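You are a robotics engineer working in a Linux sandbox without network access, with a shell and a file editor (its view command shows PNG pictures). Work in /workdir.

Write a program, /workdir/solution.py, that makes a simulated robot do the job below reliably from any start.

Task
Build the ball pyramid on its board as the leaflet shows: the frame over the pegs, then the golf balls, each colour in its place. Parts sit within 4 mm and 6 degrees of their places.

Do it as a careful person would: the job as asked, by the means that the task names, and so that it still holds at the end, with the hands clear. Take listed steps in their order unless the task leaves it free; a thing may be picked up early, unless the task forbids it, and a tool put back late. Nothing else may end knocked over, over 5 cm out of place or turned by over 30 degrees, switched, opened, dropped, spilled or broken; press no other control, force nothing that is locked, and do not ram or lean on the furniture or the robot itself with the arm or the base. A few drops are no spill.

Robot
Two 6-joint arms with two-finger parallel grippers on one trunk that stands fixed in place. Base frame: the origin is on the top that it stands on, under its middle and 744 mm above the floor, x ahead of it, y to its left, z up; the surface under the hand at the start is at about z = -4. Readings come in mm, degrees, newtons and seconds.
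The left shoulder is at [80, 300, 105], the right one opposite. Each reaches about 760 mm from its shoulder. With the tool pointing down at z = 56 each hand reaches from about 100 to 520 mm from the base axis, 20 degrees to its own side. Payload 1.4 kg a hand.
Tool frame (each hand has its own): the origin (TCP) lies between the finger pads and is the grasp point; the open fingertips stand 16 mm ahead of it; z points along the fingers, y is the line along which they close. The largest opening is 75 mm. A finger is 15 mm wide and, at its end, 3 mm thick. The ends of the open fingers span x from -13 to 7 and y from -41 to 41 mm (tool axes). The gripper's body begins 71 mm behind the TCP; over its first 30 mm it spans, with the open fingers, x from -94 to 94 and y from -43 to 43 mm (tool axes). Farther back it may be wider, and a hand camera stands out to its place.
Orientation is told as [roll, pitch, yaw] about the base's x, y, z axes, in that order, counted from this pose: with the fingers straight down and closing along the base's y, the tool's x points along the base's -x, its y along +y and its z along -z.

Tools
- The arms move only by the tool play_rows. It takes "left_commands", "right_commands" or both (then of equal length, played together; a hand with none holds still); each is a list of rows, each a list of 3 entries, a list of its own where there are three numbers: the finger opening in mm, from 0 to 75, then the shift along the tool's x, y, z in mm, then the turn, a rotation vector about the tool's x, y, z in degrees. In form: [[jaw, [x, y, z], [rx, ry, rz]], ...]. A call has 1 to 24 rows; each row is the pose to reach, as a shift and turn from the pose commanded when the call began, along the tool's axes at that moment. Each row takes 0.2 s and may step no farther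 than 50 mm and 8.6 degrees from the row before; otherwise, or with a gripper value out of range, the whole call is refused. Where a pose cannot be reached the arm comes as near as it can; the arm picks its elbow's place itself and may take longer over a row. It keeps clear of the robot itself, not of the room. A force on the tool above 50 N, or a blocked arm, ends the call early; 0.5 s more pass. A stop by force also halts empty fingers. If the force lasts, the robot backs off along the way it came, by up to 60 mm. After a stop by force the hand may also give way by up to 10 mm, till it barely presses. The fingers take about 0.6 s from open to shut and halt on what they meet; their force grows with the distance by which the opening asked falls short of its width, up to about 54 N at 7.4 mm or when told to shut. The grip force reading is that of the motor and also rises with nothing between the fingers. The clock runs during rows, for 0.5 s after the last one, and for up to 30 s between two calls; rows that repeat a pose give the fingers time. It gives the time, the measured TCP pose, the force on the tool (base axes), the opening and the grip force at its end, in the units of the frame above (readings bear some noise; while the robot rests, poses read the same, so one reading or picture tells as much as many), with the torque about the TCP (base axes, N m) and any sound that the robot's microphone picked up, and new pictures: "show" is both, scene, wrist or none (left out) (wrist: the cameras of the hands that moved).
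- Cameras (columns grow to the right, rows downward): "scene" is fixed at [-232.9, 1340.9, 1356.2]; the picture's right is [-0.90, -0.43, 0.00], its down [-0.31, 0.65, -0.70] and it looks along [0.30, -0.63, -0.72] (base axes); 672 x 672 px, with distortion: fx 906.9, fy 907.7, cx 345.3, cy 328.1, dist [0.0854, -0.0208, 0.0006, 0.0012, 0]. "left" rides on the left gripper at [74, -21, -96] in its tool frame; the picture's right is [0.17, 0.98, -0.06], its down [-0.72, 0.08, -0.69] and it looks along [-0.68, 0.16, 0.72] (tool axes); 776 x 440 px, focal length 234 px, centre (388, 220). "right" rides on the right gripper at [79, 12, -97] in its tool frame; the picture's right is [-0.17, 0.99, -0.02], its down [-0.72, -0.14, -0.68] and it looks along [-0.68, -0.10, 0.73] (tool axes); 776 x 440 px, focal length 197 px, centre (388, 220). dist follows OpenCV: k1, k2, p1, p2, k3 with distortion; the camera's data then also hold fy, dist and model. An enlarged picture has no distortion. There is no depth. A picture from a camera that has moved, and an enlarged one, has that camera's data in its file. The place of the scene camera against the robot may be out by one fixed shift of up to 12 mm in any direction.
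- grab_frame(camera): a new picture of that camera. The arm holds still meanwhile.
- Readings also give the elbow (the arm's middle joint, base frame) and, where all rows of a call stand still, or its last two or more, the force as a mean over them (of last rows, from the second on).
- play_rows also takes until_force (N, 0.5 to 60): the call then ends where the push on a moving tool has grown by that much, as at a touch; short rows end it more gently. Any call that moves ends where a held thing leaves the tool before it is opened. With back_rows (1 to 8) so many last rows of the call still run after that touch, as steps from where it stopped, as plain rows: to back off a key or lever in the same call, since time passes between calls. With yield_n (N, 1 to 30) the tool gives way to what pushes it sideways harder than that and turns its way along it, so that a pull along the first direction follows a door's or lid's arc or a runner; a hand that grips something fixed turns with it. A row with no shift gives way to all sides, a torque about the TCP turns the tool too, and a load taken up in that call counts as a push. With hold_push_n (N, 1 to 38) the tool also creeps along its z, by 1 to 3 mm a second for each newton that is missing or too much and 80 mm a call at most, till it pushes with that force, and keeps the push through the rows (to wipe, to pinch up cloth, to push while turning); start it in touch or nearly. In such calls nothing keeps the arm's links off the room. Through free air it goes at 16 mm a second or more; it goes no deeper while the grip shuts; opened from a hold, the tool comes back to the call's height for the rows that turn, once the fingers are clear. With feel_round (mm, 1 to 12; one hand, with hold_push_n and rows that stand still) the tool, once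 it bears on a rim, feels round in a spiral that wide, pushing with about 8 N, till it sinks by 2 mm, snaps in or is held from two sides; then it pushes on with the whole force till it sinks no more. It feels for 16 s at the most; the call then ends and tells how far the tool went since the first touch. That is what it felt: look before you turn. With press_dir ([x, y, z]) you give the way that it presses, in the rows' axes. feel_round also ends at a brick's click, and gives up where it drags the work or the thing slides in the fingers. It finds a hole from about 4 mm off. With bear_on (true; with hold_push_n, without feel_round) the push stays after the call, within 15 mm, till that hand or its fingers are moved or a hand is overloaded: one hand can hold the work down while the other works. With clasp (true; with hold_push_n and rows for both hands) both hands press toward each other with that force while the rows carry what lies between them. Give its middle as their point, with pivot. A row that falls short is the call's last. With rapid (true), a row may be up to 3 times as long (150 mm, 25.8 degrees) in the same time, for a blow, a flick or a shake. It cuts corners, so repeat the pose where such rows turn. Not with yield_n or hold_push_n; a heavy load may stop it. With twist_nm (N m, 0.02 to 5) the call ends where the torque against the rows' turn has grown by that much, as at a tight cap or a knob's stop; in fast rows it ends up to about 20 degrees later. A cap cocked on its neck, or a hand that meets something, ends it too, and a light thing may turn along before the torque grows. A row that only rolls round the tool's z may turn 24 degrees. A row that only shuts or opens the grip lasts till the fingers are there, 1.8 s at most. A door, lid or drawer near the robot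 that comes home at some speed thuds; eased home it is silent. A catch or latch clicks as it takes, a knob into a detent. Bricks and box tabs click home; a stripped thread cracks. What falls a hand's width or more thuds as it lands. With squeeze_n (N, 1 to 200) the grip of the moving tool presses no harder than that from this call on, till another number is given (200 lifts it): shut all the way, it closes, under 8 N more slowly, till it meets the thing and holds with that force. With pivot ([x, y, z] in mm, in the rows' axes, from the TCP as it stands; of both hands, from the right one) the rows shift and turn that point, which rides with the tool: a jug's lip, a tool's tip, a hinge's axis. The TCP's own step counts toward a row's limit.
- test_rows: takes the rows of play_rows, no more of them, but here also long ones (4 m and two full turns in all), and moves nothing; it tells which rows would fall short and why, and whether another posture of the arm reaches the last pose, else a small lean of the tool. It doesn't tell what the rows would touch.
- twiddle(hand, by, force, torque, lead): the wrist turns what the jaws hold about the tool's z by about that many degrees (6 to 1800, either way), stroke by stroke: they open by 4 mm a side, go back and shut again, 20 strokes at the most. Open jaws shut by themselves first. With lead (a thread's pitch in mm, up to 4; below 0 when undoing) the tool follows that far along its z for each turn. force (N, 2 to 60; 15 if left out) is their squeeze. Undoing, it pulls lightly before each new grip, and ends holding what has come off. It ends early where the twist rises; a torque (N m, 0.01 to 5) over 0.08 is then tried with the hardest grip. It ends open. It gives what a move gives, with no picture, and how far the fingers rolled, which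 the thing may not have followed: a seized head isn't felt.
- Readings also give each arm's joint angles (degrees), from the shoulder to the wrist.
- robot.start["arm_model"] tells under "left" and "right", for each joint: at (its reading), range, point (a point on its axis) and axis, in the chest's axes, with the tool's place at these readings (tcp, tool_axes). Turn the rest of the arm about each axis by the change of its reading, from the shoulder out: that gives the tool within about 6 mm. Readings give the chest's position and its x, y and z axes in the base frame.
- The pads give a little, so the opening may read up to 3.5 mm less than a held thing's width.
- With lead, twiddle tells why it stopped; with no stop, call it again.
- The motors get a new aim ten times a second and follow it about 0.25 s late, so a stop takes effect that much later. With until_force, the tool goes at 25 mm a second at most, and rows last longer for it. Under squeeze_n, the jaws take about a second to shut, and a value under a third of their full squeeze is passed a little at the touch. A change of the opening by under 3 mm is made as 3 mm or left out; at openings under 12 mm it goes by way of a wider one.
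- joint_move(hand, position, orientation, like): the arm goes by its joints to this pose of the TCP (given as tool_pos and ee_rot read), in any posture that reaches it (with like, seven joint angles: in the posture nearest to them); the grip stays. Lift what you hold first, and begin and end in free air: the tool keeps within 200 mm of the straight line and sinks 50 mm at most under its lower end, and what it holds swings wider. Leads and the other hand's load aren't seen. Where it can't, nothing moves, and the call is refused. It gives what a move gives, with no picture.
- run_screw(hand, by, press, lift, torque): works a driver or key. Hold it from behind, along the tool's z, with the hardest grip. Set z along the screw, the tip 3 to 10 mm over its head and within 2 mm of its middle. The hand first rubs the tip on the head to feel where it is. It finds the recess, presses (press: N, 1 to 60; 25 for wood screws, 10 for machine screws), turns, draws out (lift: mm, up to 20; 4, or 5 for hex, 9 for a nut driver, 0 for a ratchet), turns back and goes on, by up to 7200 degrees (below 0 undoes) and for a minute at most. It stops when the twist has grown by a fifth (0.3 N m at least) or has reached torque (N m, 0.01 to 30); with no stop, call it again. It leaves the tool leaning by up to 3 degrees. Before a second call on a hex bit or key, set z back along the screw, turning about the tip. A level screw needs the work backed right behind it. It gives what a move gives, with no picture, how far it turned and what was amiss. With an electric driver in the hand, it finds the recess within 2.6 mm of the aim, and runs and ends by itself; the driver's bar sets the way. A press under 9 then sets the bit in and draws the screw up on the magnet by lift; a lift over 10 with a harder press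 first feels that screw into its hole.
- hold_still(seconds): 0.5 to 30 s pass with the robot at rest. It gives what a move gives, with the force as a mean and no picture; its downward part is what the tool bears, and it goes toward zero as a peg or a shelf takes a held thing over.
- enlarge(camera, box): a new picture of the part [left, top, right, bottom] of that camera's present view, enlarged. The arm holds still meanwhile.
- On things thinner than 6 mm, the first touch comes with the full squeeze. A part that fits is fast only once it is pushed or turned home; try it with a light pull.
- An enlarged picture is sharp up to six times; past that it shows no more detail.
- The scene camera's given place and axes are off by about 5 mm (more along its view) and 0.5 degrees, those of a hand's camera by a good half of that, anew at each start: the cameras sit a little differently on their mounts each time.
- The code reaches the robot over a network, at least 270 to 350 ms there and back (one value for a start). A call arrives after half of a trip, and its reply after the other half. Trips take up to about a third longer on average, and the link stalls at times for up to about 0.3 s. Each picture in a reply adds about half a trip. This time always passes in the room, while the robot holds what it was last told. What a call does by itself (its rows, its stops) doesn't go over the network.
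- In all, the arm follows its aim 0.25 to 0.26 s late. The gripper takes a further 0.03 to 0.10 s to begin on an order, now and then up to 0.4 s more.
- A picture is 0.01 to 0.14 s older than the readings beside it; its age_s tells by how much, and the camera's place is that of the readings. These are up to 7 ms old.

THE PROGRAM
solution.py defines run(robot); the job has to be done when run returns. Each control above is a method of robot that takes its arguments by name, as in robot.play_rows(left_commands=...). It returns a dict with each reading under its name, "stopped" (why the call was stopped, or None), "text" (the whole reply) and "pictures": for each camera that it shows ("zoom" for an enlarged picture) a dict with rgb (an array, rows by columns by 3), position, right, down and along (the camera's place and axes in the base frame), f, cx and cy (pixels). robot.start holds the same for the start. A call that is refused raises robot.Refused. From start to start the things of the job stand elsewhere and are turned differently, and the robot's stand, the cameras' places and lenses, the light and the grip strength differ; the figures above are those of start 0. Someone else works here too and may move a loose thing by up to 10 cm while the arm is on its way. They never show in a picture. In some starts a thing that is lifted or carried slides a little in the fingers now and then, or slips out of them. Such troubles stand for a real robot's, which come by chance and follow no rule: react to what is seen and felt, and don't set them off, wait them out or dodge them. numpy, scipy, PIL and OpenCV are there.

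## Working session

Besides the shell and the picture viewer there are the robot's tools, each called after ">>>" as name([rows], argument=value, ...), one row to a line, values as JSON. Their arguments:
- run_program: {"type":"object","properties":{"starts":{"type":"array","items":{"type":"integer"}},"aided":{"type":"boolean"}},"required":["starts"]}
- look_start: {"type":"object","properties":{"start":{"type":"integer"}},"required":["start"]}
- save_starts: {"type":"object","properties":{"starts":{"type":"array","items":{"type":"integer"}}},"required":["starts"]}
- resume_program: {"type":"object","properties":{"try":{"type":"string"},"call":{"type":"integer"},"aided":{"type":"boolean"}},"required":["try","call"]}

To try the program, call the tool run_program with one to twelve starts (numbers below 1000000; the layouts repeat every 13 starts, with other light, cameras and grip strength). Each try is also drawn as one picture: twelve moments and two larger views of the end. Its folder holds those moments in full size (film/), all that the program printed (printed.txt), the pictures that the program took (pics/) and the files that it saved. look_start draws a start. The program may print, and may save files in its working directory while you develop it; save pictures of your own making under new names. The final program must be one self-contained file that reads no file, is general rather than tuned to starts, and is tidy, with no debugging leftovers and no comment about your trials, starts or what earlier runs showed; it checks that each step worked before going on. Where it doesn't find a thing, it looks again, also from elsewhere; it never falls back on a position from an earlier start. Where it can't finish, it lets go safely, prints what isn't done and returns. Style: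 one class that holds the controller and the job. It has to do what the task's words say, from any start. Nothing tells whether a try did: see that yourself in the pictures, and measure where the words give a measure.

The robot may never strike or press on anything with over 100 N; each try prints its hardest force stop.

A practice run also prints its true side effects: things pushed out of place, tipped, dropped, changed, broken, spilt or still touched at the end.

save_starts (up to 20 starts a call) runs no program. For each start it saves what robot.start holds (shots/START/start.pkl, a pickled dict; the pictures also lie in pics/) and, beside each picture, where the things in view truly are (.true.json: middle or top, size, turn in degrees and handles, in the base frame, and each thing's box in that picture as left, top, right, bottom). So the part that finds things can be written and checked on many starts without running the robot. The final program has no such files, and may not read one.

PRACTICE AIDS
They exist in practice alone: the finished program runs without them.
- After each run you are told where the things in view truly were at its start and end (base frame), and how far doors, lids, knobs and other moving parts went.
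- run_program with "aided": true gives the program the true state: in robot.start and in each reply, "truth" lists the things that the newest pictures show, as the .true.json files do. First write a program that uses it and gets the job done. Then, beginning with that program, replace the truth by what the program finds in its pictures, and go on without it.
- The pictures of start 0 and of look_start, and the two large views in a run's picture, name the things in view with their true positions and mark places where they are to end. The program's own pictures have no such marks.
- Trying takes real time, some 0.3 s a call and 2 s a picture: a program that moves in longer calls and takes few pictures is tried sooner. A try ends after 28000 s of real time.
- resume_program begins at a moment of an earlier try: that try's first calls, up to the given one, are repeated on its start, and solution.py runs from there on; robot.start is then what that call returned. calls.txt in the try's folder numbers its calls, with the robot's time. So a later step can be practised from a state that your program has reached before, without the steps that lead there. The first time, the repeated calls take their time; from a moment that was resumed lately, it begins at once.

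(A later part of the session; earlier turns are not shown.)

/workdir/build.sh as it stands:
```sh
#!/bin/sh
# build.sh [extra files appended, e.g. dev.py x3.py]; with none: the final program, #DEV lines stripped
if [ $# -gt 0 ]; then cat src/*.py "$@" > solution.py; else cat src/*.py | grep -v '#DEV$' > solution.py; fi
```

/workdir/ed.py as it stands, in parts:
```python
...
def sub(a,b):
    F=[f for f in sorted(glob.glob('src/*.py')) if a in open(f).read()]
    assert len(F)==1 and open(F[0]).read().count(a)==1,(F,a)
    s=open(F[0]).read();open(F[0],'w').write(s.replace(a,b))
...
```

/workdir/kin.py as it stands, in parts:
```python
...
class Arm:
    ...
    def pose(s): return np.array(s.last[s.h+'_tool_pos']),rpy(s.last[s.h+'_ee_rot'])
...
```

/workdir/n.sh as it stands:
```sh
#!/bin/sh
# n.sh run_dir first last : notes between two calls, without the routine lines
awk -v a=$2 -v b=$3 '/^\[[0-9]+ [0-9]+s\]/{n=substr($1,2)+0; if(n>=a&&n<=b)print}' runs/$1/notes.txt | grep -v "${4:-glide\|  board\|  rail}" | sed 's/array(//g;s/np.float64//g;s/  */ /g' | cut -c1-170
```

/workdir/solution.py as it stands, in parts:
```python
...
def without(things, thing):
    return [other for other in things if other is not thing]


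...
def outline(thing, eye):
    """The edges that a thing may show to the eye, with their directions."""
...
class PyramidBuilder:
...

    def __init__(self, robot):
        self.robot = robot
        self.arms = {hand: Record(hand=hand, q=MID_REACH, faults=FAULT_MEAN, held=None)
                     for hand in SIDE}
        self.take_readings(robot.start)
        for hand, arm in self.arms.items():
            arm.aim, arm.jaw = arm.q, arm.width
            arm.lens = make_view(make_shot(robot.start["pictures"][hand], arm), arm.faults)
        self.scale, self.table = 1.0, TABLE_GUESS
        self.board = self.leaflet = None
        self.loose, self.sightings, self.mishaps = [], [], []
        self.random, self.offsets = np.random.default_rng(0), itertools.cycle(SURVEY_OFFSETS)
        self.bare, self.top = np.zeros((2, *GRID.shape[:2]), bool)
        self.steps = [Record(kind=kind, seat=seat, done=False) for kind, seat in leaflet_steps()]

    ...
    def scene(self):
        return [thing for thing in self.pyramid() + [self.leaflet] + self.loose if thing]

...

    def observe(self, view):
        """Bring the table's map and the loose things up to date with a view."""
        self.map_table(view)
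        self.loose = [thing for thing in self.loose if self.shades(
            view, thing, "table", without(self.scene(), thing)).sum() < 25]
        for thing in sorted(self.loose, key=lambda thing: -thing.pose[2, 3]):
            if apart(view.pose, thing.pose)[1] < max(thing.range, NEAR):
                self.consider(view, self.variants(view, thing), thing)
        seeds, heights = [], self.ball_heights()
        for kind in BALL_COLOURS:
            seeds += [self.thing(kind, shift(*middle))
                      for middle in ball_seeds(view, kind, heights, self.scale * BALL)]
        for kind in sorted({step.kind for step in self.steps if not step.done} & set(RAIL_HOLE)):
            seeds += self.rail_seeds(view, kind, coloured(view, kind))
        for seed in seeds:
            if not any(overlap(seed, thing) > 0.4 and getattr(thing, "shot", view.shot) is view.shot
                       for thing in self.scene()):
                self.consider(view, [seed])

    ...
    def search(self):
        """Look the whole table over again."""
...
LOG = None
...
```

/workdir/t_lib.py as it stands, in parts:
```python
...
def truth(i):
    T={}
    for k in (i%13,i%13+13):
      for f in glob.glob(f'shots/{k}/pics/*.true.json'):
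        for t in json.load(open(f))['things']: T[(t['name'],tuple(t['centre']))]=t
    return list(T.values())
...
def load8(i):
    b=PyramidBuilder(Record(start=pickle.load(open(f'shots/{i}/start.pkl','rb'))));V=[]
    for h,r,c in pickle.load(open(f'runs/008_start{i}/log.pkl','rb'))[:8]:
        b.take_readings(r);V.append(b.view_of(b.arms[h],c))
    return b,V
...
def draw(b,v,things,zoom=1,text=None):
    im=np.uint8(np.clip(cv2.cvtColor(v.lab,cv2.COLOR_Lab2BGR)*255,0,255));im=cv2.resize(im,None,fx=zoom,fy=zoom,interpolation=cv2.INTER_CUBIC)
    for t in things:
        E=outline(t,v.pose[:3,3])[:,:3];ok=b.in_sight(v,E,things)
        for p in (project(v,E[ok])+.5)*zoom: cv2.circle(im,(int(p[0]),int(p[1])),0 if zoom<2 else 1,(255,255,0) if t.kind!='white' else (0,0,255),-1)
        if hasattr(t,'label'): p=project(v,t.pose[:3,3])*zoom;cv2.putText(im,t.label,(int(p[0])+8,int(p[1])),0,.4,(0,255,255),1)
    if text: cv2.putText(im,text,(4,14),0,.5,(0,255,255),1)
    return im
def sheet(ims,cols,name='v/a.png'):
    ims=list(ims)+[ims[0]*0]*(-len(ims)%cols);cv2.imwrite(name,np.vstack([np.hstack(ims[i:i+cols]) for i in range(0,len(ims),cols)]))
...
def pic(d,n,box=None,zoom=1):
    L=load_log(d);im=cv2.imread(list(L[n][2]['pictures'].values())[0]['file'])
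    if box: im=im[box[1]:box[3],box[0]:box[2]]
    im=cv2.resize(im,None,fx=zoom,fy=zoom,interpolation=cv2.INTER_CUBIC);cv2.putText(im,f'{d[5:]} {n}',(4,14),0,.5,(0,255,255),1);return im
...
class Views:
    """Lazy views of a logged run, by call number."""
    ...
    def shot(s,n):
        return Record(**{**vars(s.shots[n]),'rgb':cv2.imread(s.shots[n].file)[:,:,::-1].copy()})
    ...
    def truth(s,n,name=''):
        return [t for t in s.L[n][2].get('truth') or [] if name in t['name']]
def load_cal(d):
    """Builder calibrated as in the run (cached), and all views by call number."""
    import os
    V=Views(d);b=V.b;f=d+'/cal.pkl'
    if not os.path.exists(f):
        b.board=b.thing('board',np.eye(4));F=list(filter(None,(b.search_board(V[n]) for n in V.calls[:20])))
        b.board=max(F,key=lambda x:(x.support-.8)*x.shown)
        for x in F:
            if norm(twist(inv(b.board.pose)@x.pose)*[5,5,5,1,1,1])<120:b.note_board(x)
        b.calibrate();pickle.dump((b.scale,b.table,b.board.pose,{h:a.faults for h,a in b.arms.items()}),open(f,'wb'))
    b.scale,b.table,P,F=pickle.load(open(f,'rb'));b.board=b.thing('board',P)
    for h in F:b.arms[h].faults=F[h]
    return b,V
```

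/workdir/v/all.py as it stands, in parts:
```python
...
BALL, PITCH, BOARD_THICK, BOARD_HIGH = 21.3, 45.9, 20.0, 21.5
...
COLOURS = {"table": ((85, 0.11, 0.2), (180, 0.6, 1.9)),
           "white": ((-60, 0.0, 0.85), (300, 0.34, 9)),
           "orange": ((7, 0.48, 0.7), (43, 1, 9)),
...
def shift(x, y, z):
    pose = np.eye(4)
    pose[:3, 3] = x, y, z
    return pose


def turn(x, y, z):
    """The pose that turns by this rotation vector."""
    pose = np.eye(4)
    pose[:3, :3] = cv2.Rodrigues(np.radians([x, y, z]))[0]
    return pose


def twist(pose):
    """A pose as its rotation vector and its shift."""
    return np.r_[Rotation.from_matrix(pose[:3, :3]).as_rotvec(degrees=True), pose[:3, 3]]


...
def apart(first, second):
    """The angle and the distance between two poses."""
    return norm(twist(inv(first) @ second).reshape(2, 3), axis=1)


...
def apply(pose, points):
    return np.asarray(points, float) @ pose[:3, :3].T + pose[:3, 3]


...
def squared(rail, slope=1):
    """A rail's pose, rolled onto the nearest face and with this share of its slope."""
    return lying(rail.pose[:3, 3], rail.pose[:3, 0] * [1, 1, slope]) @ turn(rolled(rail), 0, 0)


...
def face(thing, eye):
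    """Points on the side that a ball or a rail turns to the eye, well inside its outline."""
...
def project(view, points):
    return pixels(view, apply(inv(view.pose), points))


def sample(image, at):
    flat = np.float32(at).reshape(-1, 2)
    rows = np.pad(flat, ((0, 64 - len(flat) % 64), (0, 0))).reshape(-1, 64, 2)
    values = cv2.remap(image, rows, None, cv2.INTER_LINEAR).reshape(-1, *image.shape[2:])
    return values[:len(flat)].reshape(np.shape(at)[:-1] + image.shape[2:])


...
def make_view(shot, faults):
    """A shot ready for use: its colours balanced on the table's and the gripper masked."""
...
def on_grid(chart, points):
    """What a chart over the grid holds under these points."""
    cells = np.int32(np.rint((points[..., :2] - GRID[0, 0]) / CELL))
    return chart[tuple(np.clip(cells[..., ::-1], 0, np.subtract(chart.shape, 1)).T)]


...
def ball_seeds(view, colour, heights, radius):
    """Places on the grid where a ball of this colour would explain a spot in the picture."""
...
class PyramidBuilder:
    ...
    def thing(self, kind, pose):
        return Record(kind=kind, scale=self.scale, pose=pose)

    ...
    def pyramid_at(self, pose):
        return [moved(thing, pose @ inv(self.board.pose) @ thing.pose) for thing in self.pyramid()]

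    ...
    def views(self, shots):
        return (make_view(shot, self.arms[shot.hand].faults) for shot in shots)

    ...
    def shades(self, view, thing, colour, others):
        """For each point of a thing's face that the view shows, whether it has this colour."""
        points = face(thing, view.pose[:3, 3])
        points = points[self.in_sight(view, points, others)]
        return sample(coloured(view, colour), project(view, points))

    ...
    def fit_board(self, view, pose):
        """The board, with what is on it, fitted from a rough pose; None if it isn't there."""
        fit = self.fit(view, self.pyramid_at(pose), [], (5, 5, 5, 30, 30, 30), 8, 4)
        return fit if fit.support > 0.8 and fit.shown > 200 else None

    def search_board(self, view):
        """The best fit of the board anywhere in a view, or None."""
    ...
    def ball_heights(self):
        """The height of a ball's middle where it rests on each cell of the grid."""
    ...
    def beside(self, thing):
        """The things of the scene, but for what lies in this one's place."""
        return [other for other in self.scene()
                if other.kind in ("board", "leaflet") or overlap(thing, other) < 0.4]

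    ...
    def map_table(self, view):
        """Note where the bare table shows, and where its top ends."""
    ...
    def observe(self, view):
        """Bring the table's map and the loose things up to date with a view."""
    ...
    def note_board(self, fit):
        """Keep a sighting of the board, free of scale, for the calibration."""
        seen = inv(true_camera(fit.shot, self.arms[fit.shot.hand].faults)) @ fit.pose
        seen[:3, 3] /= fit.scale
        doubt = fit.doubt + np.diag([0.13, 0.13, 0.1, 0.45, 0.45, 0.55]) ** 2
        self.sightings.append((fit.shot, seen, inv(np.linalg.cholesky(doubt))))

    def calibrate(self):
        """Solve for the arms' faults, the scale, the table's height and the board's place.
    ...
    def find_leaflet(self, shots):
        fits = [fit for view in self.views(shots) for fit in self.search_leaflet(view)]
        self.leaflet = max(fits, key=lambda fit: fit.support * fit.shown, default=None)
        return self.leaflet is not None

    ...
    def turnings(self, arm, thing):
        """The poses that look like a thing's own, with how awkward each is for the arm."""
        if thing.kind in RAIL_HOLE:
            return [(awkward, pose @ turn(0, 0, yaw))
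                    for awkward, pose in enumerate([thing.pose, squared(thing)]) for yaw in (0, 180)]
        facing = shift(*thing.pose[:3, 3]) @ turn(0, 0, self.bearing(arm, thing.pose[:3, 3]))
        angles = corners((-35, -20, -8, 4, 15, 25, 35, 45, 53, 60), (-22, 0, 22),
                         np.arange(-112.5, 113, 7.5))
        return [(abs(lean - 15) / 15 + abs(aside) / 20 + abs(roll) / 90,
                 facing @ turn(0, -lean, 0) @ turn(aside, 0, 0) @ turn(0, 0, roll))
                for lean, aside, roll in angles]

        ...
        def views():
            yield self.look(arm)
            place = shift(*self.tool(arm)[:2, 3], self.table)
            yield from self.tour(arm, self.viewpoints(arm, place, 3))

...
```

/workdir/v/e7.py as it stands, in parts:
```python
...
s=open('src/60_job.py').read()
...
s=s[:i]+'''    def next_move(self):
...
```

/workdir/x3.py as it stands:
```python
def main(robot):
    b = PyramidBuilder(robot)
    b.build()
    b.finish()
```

```bash
cd /workdir && ./n.sh 015_start64 140 156 "XXX"; echo; sed -n '118,175p' runs/015_start67/notes.txt | sed 's/array(//g;s/np.float64//g;s/  */ /g' | cut -c1-200
```

```text
[141 395s] load [-0. 0. 0. -3.17 0.44 -0.05] 0.94 0.94 29 [ 1.1 -0.7 -1.7]
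[141 395s] board [ 0.04 0. 0.08 -0.66 -1.66 -0.88] sup 0.96 713
[141 395s] way 1.0 [ -3.09 -8. 112.69 70.18 1.39 0.23] drop 2
[142 398s] glide [-0.76 0.23 0.1 ] -0.2 F [-1.5, -1.4, 0.6]
[143 399s] load [ 0. -0. 0. 0.56 -0.03 -0.25] 1.00 1.00 28 [ 1.2 -1. -1.1]
[143 399s] board [ 0.04 -0.01 -0.02 -0.24 0.47 -0.32] sup 0.94 604
[143 399s] off [-0.67 -0.15 27.3 ] [-0.67 -0.15 27.3 ]
[144 401s] glide [-0.24 -0.11 -0.56] -0.12 F [0.1, -0.2, -0.1]
[147 406s] board [-0.02 0.01 -0.14 0.72 0.04 0.53] sup 0.98 733
[147 406s] placed True truth [ 1.3 -0.5 -2.3]
[147 406s] STEP ('white', 'left', [ 146.18, -123.56, 16.33]), 0, [317.59, 297.75, 32.33]), 1.5)
[149 416s] hover white seen False [ 146.18 -123.56 16.33] 0 moved [0. 0. 0.] sup 0.95 48 truth [-0.2 0.6 -1.3]
[149 416s] PICK FAILED
[150 418s] round [([318., -34., 20.]), 0, (1.0), [-1.4, 0.3, 0.4]))] [] {'white': 1}
[152 426s] round [([ 147., -121., 16.]), 0, (0.9), [-1.2, -1.8, -0.5]))] [] {}
[152 426s] STEP ('white', 'left', [ 147.25, -121.19, 15.53]), 0, [317.59, 297.75, 32.33]), 2.3)
[154 436s] hover white seen True [ 146.11 -123.03 16.06] 0 moved [-1.14 -1.84 0.53] sup 1.00 48 truth [-0.1 0. -1.1]
[155 439s] glide [-0.47 -1.68 1.17] -0.15 F [-0.1, 0.6, 2.2]
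[156 440s] rise [-0.65 0.39 0.62] sup 1.00 1.00 47

[166 462s] board [ 0.03 -0. 0.41 -1.7 0.83 -0.69] sup 0.87 956
[166 462s] STEP ('white', 'left', [ 326.42, -138.96, 18.98]), 0, [264.32, 187.25, 27.73]), 2.7)
[168 474s] hover white seen True [ 323.35 -143.79 18.92] 0 moved [-3.08 -4.84 -0.06] sup 0.88 48 truth [ 1.7 2.8 -0.9]
[169 477s] glide [-2.39 -0.36 0.08] -0.14 F [-3.8, 5.7, -1.1]
[170 478s] rise [-0.25 0.15 0.09] sup 0.92 0.96 48
[171 480s] glide [-0.92 -1.86 1.48] -0.21 F [-0.3, 0.4, 0.8]
[172 482s] width 39.6 40.9 [-0.6 -1.45 1.14]
[175 488s] load [-0. -0. -0. 0. 0.99 -4.57] 0.75 0.75 30 [-2. 2.6 2.3]
[175 488s] board [ 0. -0.05 0.08 -0.26 -0.15 -0.07] sup 0.89 713
[175 488s] way 0.5 [-26.62 -13.83 118.77 62.69 -2.83 -3.98] drop 0
[176 491s] glide [-0.33 0.58 0.17] 0.11 F [-2.9, 0.3, -1.2]
[177 492s] load [ 0. -0. -0. -1.35 -0.09 2.22] 0.86 0.86 30 [-1.2 1.2 1.4]
[177 492s] board [-0.02 -0.01 0. 0.16 0.06 -0.13] sup 0.80 681
[177 492s] off [-2.04 1.53 29.08] [-2.04 1.53 29.08]
[178 494s] glide [-0.51 0.39 -0.4 ] 0.31 F [0.8, 0.2, 0.3]
[179 494s] load [-0. -0. -0. -0.26 -1.11 0.54] 0.87 0.87 30 [0.3 2.2 0.4]
[179 494s] board [ 0. 0. -0.26 1.08 -0.65 0.44] sup 0.80 677
[179 494s] off [-0.84 0.36 26.62] [-0.84 0.36 26.62]
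[180 497s] glide [ 0.08 -1.14 0.45] -0.1 F [0.8, 1.5, 1.6]
[183 501s] board [-0.01 0.01 0.15 -0.33 0.37 -0.24] sup 0.89 837
[183 501s] placed True truth [0.1 1.3 0.2]
[183 501s] STEP ('white', 'right', [ 24.65, 150.32, 15.06]), 0, [310.78, 227.7 , 27.76]), 6.2)
[186 521s] STOPPED None time: 520.9
left_tool_pos: [156.9, 466.6, 231.3]
left_ee_rot: [-0.2, -19.9, 60.1]
left_force: [-0.4, -0.8, -1.1]
left_torque: [0.03, 0.0, 0.0]
left_width: 46.5
left_finger_force: 0.1
left_joint angles: [-59.9, -19.9, 0.0, 95.5, 84.5, 89.9, 0.1]
left_elbow: [25.0, 239.1, 353.1]
right_tool_pos: [97.4,
[186 521s] PICK FAILED
[187 522s] round [([136., -41., 15.]), 0, (1.0), [-1.6, 3.4, -2. ]))] [] {}
[187 522s] STEP ('white', 'right', [ 24.65, 150.32, 15.06]), 0, [310.78, 227.7 , 27.76]), 7.6)
[187 522s] NO ROUTE [ 87.47 26.28 73.19 65.44 -18.99 -56.5 ] [ 89.06 23.14 83.31 57.82 25.98 108.09]
[187 522s] PICK FAILED
[188 533s] round [([135., -41., 15.]), 0, (1.0), [-1.4, 3.3, -2.1]))] [] {}
[188 533s] STEP ('white', 'right', [ 24.65, 150.32, 15.06]), 0, [310.78, 227.7 , 27.76]), 10.6)
[190 549s] hover white seen True [ 25.9 150.52 14.51] 0 moved [ 1.25 0.2 -0.55] sup 0.96 48 truth [ 0.1 2.5 -1.5]
[191 552s] glide [1.5 0.86 0.54] 0.04 F [0.1, 3.2, 1.7]
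[192 553s] rise [0.16 0.09 0.15] sup 1.00 1.00 42
[193 555s] glide [1.51 3. 0.34] 0.1 F [-0.7, 0.1, 1.3]
[194 556s] glide [ 1.34 2.6 -1.02] 0.1 F [-0.5, 3.5, 1.2]
[195 558s] width 39.6 40.9 [ 1.33 2.54 -1.31]
[198 564s] load [ 0. 0. 0. 0.84 -1.65 -0.02] 1.00 1.00 30 [-1.7 2.6 -0.4]
[198 564s] board [-0.03 0.01 -0.14 1.7 1.55 0.97] sup 0.88 532
[198 564s] way 2.2 [64.64 43.62 51.41 47.62 2.16 4.42] drop 4
[199 566s] glide [0.94 2.73 2.88] 0.08 F [1.8, 1.6, 0.8]
[200 568s] glide [1.64 3.29 1.88] 0.07 F [-3.4, -6.5, -1.9]
[201 570s] glide [1.94 4.11 4.93] 0.07 F [5.5, 10.5, 2.0]
[202 570s] load [ 0. 0. 0. -0.02 1.61 1.09] 1.00 1.00 28 [-1.1 2.8 -1.1]
[202 570s] board [-0.04 0.02 0.12 -0.97 -0.82 0.96] sup 0.74 478
[202 570s] off [ 0.63 2.3 29.42] [ 0.63 2.3 29.42]
[203 572s] glide [1.31 3.91 3.12] -0.13 F [2.1, 5.5, 1.4]
[204 574s] glide [-0.16 2.36 2.32] 0.24 F [-4.7, -10.3, -2.3]
[205 575s] glide [0.56 4.2 3.49] 0.16 F [3.3, 7.2, 2.0]
[206 576s] load [ 0. -0. 0. -0.37 -1.29 -0.09] 0.90 0.90 29 [-2.1 2.6 -1.6]
```

```bash
cd /workdir && cat > v/t1.py <<'E'
from t_lib import *
V=Views('runs/015_start59');b=V.b
print(V.calls[:45])
shots=[V.shot(n) for n in V.calls[:22]]
b.board=b.thing('board',np.eye(4))
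fits=list(filter(None,map(b.search_board,b.views(shots[:10]))))
for f in fits: print(f.shot.n,f.shot.hand,twist(f.pose),round(f.support,2),f.shown)
b.board=max(fits,key=lambda fit:(fit.support-.8)*fit.shown)
for fit in fits:
    print(norm(apart(b.board.pose, fit.pose) * [5, 1]))
    if norm(apart(b.board.pose, fit.pose) * [5, 1]) < 90: b.note_board(fit)
print(b.calibrate())
print('leaf',b.find_leaflet(shots[:10]))
for view in b.views(shots[10:]):
    fit=b.fit_board(view,b.board.pose); s=fit is None
    raw=b.fit(view, b.pyramid_at(b.board.pose), [], (5, 5, 5, 30, 30, 30), 8, 4)
    fit=fit or b.search_board(view)
    print(view.n,view.hand,s,round(raw.support,2),raw.shown,fit and (round(fit.support,2),fit.shown))
    if fit: b.note_board(fit); m=b.calibrate()
print(m,[s.hand[0] for s,_,_ in b.sightings]);print('leaf',b.find_leaflet(shots))
E
./py v/t1.py
```

```text
[4, 6, 8, 10, 12, 16, 18, 20, 22, 24, 27, 29, 31, 33, 35, 37, 40, 42, 44, 47, 49, 52, 54, 56, 58, 60, 62, 66, 68, 70, 72, 74, 77, 79, 82, 84, 86, 88, 91, 93, 95, 98, 100, 102, 104]
4 left [ -3.38  -4.76 -89.5  253.46 178.98  31.4 ] 0.81 370
6 left [  0.49  -5.87 -89.21 278.7  201.06  38.63] 0.99 295
38.836012062858266
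5.690972683778906e-14
[0.38 0.4 ]
leaf True
27 right True 0.18 369 None
29 right True 0.22 324 None
31 right True 0.16 347 (np.float64(0.87), 334)
33 right False 0.9 391 (np.float64(0.9), 391)
35 right False 0.99 397 (np.float64(0.99), 397)
37 right False 1.0 277 (np.float64(1.0), 277)
40 left False 1.0 312 (np.float64(1.0), 312)
42 left False 1.0 290 (np.float64(1.0), 290)
44 left False 0.99 367 (np.float64(0.99), 367)
47 left False 0.82 365 (np.float64(0.82), 365)
49 left False 0.89 394 (np.float64(0.89), 394)
52 left False 1.0 267 (np.float64(1.0), 267)
[0.85 0.9  0.37 0.84 0.36 0.48 1.25 0.71 0.91 0.73 0.92 0.66] ['l', 'l', 'r', 'r', 'r', 'r', 'l', 'l', 'l', 'l', 'l', 'l']
leaf True
```

```bash
cd /workdir && cat > v/t2.py <<'E'
from t_lib import *
b,V=load_cal('runs/015_start64')
v=V[149];t=b.thing('white',shift(146.18,-123.56,16.33))
f=b.fit(v,[t],[],(0.05, 0.05, 3, 8, 8, 3),6,3);print(f.shown,f.support,f.overall,f.pose[:3,3])
sh=b.shades(v,f,'white',[]);print(sh.mean(),len(sh))
print(sample(v.hsv,project(v,face(f,v.pose[:3,3])))[::3])
sheet([draw(b,v,[f],1),pic('runs/015_start64',150)],2)
E
./py v/t2.py
```

```text
48 0.9999999999999996 1.0 [ 145.94 -122.48   17.06]
0.4240519 48
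[[ 48.81   0.15   0.8 ]
 [ 44.29   0.14   0.79]
 [ 62.11   0.09   0.85]
 [ 53.41   0.11   0.88]
 [ 47.39   0.16   0.81]
 [ 51.43   0.16   0.81]
 [ 69.18   0.13   0.64]
 [ 84.74   0.08   0.89]
 [ 76.5    0.06   1.01]
 [ 49.67   0.14   0.94]
 [ 52.73   0.19   0.82]
 [ 76.01   0.16   0.61]
 [100.46   0.09   0.79]
 [106.42   0.06   1.07]
 [ 66.28   0.1    0.97]
 [ 56.82   0.21   0.83]]
```

View /workdir/v/a.png

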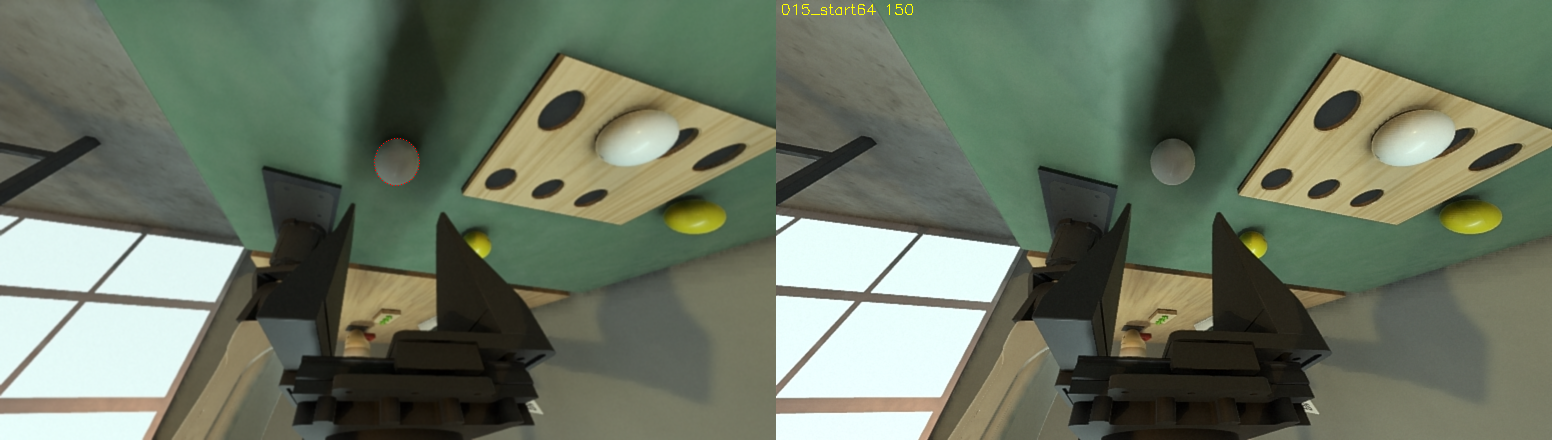

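```bash
cd /workdir && cat > v/t3.py <<'E'
from t_lib import *
import os
from multiprocessing import Pool
def f(d):
    try:
        b,V=load_cal(d)
        shots=[V.shot(n) for n in V.calls[:10]]
        b.find_leaflet(shots);L=b.leaflet;v=make_view(L.shot,b.arms[L.shot.hand].faults)
        g=np.stack(np.meshgrid(np.linspace(297,0,150),np.linspace(210,-210,212),indexing='ij'),-1)
        P=apply(L.pose,np.dstack([g,0*g[...,0]])*L.scale)
        im=sample(np.ascontiguousarray(v.rgb[:,:,::-1]),project(v,P)).copy();cv2.putText(im,d[-2:],(180,14),0,.5,(255,0,0),1);return im
    except Exception as e: print(d,e);return np.zeros((150,212,3),np.uint8)
D=[d for d in sorted(glob.glob('runs/01[345]_*')) if os.path.exists(d+'/cal.pkl') and os.path.exists(d+'/log.pkl')]
with Pool(4) as p: sheet(p.map(f,D),6)
E
nproc; ./py v/t3.py
```

```text
2
```

View /workdir/v/a.png

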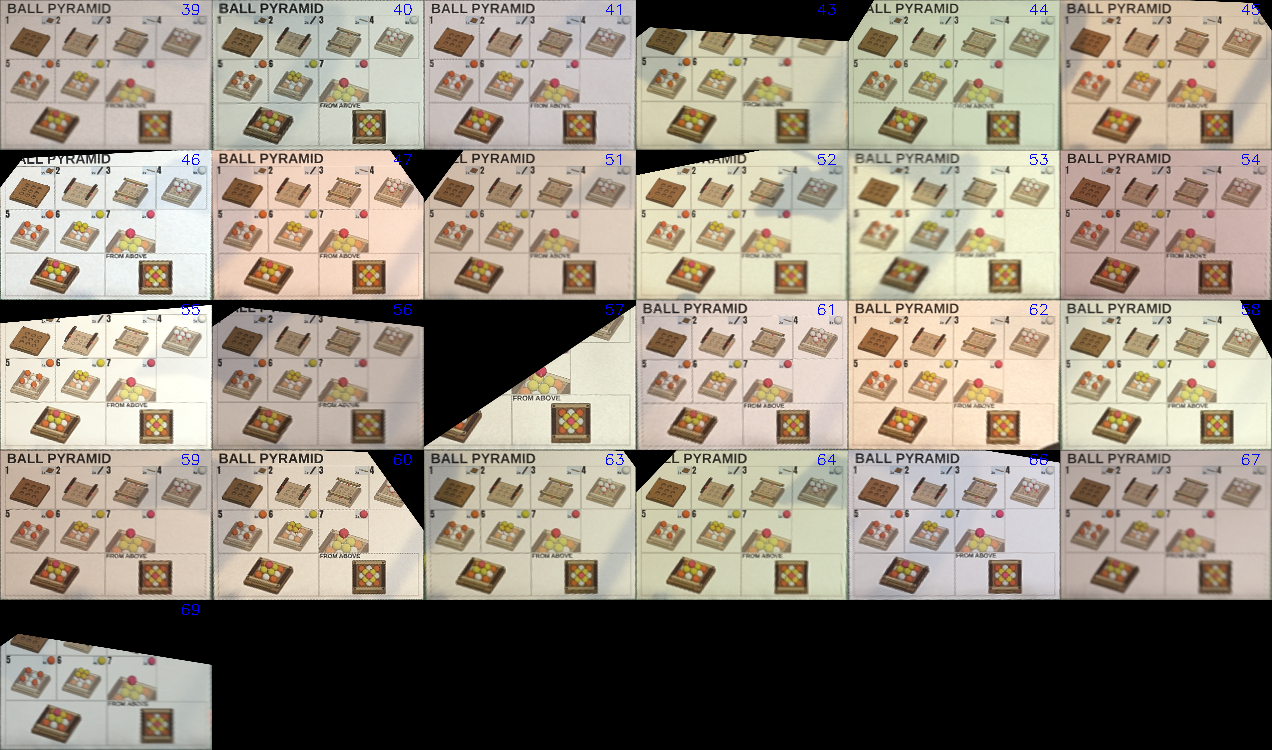

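```bash
cd /workdir && cat > lint.py <<'E'
import ast,re,collections
s=open('solution.py').read();t=ast.parse(s)
for i,l in enumerate(s.split('\n'),1):
    if len(l)>100: print('LONG',i,len(l),l)
    if l!=l.rstrip(): print('TRAIL',i)
    if re.search(r'note\(|LOG|truth|DEV|traceback',l): print('DEV',i,l)
words=collections.Counter(re.findall(r'[A-Za-z_]\w*',re.sub(r'""".*?"""','',s,flags=re.S)))
for n in ast.walk(t):
    if isinstance(n,ast.FunctionDef):
        if words[n.name]<2 and n.name not in('run','__init__'): print('UNUSED def',n.name)
        st={x.id for x in ast.walk(n) if isinstance(x,ast.Name) and isinstance(x.ctx,ast.Store)}|{a.arg for a in n.args.args}
        ld={x.id for x in ast.walk(n) if isinstance(x,ast.Name) and isinstance(x.ctx,ast.Load)}
        for v in st-ld-{'_'}: print('UNUSED var',n.name,v)
for n in t.body:
    if isinstance(n,ast.Assign):
        for x in ast.walk(n.targets[0]):
            if isinstance(x,ast.Name) and words[x.id]<2: print('UNUSED const',x.id)
import builtins
known=set(dir(builtins))|{x.id for x in ast.walk(t) if isinstance(x,ast.Name) and isinstance(x.ctx,ast.Store)}|{x.name for x in ast.walk(t) if isinstance(x,(ast.FunctionDef,ast.ClassDef))}|{x.arg for x in ast.walk(t) if isinstance(x,ast.arg)}|{(a.asname or a.name) for x in ast.walk(t) if isinstance(x,(ast.Import,ast.ImportFrom)) for a in x.names}
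print('UNDEFINED',{x.id for x in ast.walk(t) if isinstance(x,ast.Name)}-known, len(s.split('\n')),'lines')
E
cat ed.py; ./build.sh && python3 lint.py
```

```text
import re,glob
def sub(a,b):
    F=[f for f in sorted(glob.glob('src/*.py')) if a in open(f).read()]
    assert len(F)==1 and open(F[0]).read().count(a)==1,(F,a)
    s=open(F[0]).read();open(F[0],'w').write(s.replace(a,b))
def redef(name,text):
    """Replace a function or method by name."""
    for f in sorted(glob.glob('src/*.py')):
        s=open(f).read();m=re.search(r'^( *)def %s\(.*\n(?:\n*\1 .*\n)*'%name,s,re.M)
        if m: open(f,'w').write(s[:m.start()]+text+s[m.end()+(0 if text else 1):]);return
    assert 0,name
LONG 1141 101                 for q in np.linspace(a, b, 2 + int(abs((b - a) / [1, 1, 1, 2, 2, 3]).max() / 5))[1:]:
LONG 1169 101                     for awkward, pose in enumerate([thing.pose, squared(thing)]) for yaw in (0, 180)]
LONG 1260 102         """A thing as it would be let go at bare places of the table, the nearest to a point first."""
LONG 1286 102             fit = self.fit(view, self.pyramid_at(level), self.loose, (0.05, 0.05, 2, 5, 5, 0.5), 7, 3)
UNUSED var tool self
UNUSED var posture self
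UNUSED var in_sight self
UNUSED var bearing self
UNUSED var stretch self
UNUSED var holds self
UNDEFINED set() 1624 lines
```

```bash
cd /workdir && cp -r src v/src_015 && cat > v/e8.py <<'E'
from ed import *
sub('''                for q in np.linspace(a, b, 2 + int(abs((b - a) / [1, 1, 1, 2, 2, 3]).max() / 5))[1:]:
''','''                count = 2 + int(abs((b - a) / [5, 5, 5, 10, 10, 15]).max())
                for q in np.linspace(a, b, count)[1:]:
''')
sub('''            return [(awkward, pose @ turn(0, 0, yaw))
                    for awkward, pose in enumerate([thing.pose, squared(thing)]) for yaw in (0, 180)]
''','''            poses = enumerate([thing.pose, squared(thing)])
            return [(awkward, pose @ turn(0, 0, yaw)) for awkward, pose in poses for yaw in (0, 180)]
'''.replace("(awkward, pose @ turn(0, 0, yaw)) for awkward, pose in poses for yaw in (0, 180)]","(awkward, pose @ turn(0, 0, yaw))\n                    for awkward, pose in poses for yaw in (0, 180)]"))
sub('''"""A thing as it would be let go at bare places of the table, the nearest to a point first."""''','''"""A thing as it would be let go at bare places of the table, those near a point first."""''')
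sub('''            fit = self.fit(view, self.pyramid_at(level), self.loose, (0.05, 0.05, 2, 5, 5, 0.5), 7, 3)
''','''            spread = (0.05, 0.05, 2, 5, 5, 0.5)
            fit = self.fit(view, self.pyramid_at(level), self.loose, spread, 7, 3)
''')
sub('"white": ((-60, 0.0, 0.85)','"white": ((-60, 0.0, 0.7)')
E
./py v/e8.py && cat > t_scene.py <<'E'
"""Replay the listing of things on logged runs."""
from t_lib import *
import os,re
from multiprocessing import Pool
def f(d):
    b,V=load_cal(d);last=int(re.search(r'\[(\d+) .*scene',open(d+'/notes.txt').read())[1])
    shots=[V.shot(n) for n in V.calls if n<=last][-22:]
    ok=b.find_leaflet(shots[:10]),b.find_leaflet(shots)
    for v in b.views(shots): b.map_table(v)
    for v in b.views(shots): b.observe(v)
    s=''.join(sorted(t.kind[0] for t in b.loose))
    print(d,ok,round(b.leaflet.support,2),s,'' if s=='ddlloooopwwwwwyyyy' else '<<<',flush=True)
D=[d for d in sorted(glob.glob(sys.argv[1])) if os.path.exists(d+'/cal.pkl') and os.path.exists(d+'/log.pkl')]
with Pool(2) as p: p.map(f,D,1)
E
time OMP_NUM_THREADS=1 ./py t_scene.py 'runs/01[345]_*'
```

```text
runs/014_start53 (True, True) 1.0 ddlloooopwwwwwyyyy 
runs/014_start52 (True, True) 1.0 ddlloooopwwwwwyyyy 
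runs/014_start54 (True, True) 1.0 ddlloooopwwwwwyyyy 
runs/014_start55 (True, True) 1.0 ddlloooopwwwwwyyyy 
runs/014_start56 (True, True) 0.94 ddlloooopwwwwwyyyy 
runs/014_start57 (True, True) 0.96 ddlloooopwwwwyyyy <<<
runs/014_start62 (True, True) 1.0 ddlloooopwwwwwyyyy 
runs/014_start61 (True, True) 0.99 ddlloooopwwwwwyyyy 
runs/015_start58 (True, True) 1.0 ddlloooopwwwwwyyyy 
runs/015_start59 (True, True) 1.0 ddlloooopwwwwwyyyy 
runs/015_start60 (True, True) 1.0 ddlloooopwwwwwyyyy 
runs/015_start63 (True, True) 1.0 ddlloooopwwwwwyyyy 
runs/015_start64 (True, True) 1.0 ddlloooopwwwwwyyyy 
runs/015_start66 (True, True) 1.0 ddlloooopwwwwwyyyy 
runs/015_start67 (True, True) 1.0 ddlloooopwwwwwyyyy 
runs/015_start69 (True, True) 0.95 ddlloooopwwwwwyyyy multiprocessing.pool.RemoteTraceback: 
"""
Traceback (most recent call last):
  File "/workdir/t_scene.py", line 6, in f
    b,V=load_cal(d);last=int(re.search(r'\[(\d+) .*scene',open(d+'/notes.txt').read())[1])
                             ~~~~~~~~~~~~~~~~~~~~~~~~~~~~~~~~~~~~~~~~~~~~~~~~~~~~~~~~~^^^
TypeError: 'NoneType' object is not subscriptable
"""

The above exception was the direct cause of the following exception:

Traceback (most recent call last):
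  File "/workdir/t_scene.py", line 14, in <module>
    with Pool(2) as p: p.map(f,D,1)
                       ~~~~~^^^^^^^
TypeError: 'NoneType' object is not subscriptable

real	4m2.460s
user	7m55.592s
sys	0m3.385s
```

```bash
cd /workdir && head -1 runs/014_start57/notes.txt && cat > v/t4.py <<'E'
from t_lib import *
import re
d='runs/014_start57'
b,V=load_cal(d);last=int(re.search(r'\[(\d+) .*scene',open(d+'/notes.txt').read())[1])
N=[n for n in V.calls if n<=last][-22:];shots=[V.shot(n) for n in N]
b.find_leaflet(shots)
for v in b.views(shots): b.map_table(v)
for v in b.views(shots): b.observe(v)
print([t.pose[:3,3] for t in b.loose if t.kind=='white'])
T={tuple(t['centre']) for n in V.calls for t in V.truth(n,'white')};print(T)
m=[t for t in T if min(norm(x.pose[:3,3]-t) for x in b.loose)>15];print(m)
I=[]
for v in b.views(shots):
    t=b.thing('white',shift(*m[0]));f=b.fit(v,[t],b.beside(t),(0.05, 0.05, 3, 8, 8, 3),6,3)
    if sample(v.open,project(v,t.pose[:3,3][None])).all():
        print(v.n,f.shown,round(f.support,2),round(f.overall,2),round(f.range),b.shades(v,f,'white',[]).sum(),[s.round() for s in ball_seeds(v,'white',b.ball_heights(),b.scale*BALL) if norm(s-m[0])<30],on_grid(b.top,np.array(m[0])))
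        I.append(cv2.resize(draw(b,v,[f],1,str(v.n)),None,fx=.6,fy=.6))
sheet(I[:9],3)
E
./py v/t4.py
```

```text
[54 166s] scene ddlloooopwwwwyyyy [0, 0, 0, 0] scale 1.029 table -3.2 2.2
[array([ 397.44, -174.31,   17.72]), array([ 92.29, 499.8 ,  17.72]), array([ 245.14, -176.58,   17.72]), array([512.29, -66.18,  17.72])]
{(395.0, -173.0, 18.0), (95.0, 16.0, 18.0), (508.0, -65.0, 18.0), (245.0, -177.0, 18.0), (90.0, 499.0, 18.0)}
[(95.0, 16.0, 18.0)]
24 0 0.0 0.0 710 0.0 [] 1
27 48 0.89 0.94 403 36.0 [array([88., 18., 21.])] 1
29 48 0.91 0.96 349 41.9375 [array([90., 18., 21.])] 1
31 48 0.91 0.96 345 42.0 [array([92., 18., 21.])] 1
34 35 0.82 0.86 390 38.234375 [array([95., 18., 21.])] 1
36 33 0.91 0.97 269 36.0 [array([95., 18., 21.])] 1
44 48 0.88 0.92 525 27.5625 [array([88., 10., 21.])] 1
51 48 0.82 0.85 514 21.973633 [] 1
54 48 0.7 0.85 583 34.336914 [] 1
```

```bash
cd /workdir && cat > v/e9.py <<'E'
from ed import *
sub('''        self.loose = [thing for thing in self.loose if self.shades(
            view, thing, "table", without(self.scene(), thing)).sum() < 25]
''','''        self.loose = [thing for thing in self.loose if not self.gone(view, thing)]
''')
sub('''    def observe(self, view):
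''','''    def gone(self, view, thing):
        """Whether a view shows the table in a thing's place, and not the thing's outline."""
        others = without(self.scene(), thing)
        return (self.shades(view, thing, "table", others).sum() > 25
                and self.fit(view, [thing], others, (0.05, 0.05, 1, 4, 4, 1), 4).overall < 0.75)

    def observe(self, view):
''')
E
./py v/e9.py && ./py t_scene.py 'runs/014_start57' && ./build.sh && python3 lint.py
```

```text
runs/014_start57 (True, True) 0.96 ddlloooopwwwwwyyyy 
UNUSED var tool self
UNUSED var posture self
UNUSED var in_sight self
UNUSED var bearing self
UNUSED var stretch self
UNUSED var holds self
UNDEFINED set() 1632 lines
```

```bash
cd /workdir && free -m; cat /sys/fs/cgroup/memory.max 2>/dev/null; df -h . | tail -1; du -sh runs; cp solution.py v/final_016.py
```

```text
               total        used        free      shared  buff/cache   available
Mem:            3987         355        3190          13         676        3632
Swap:              0           0           0
/dev/vda        252G  4.2G   78G   6% /
2.7G	runs
```

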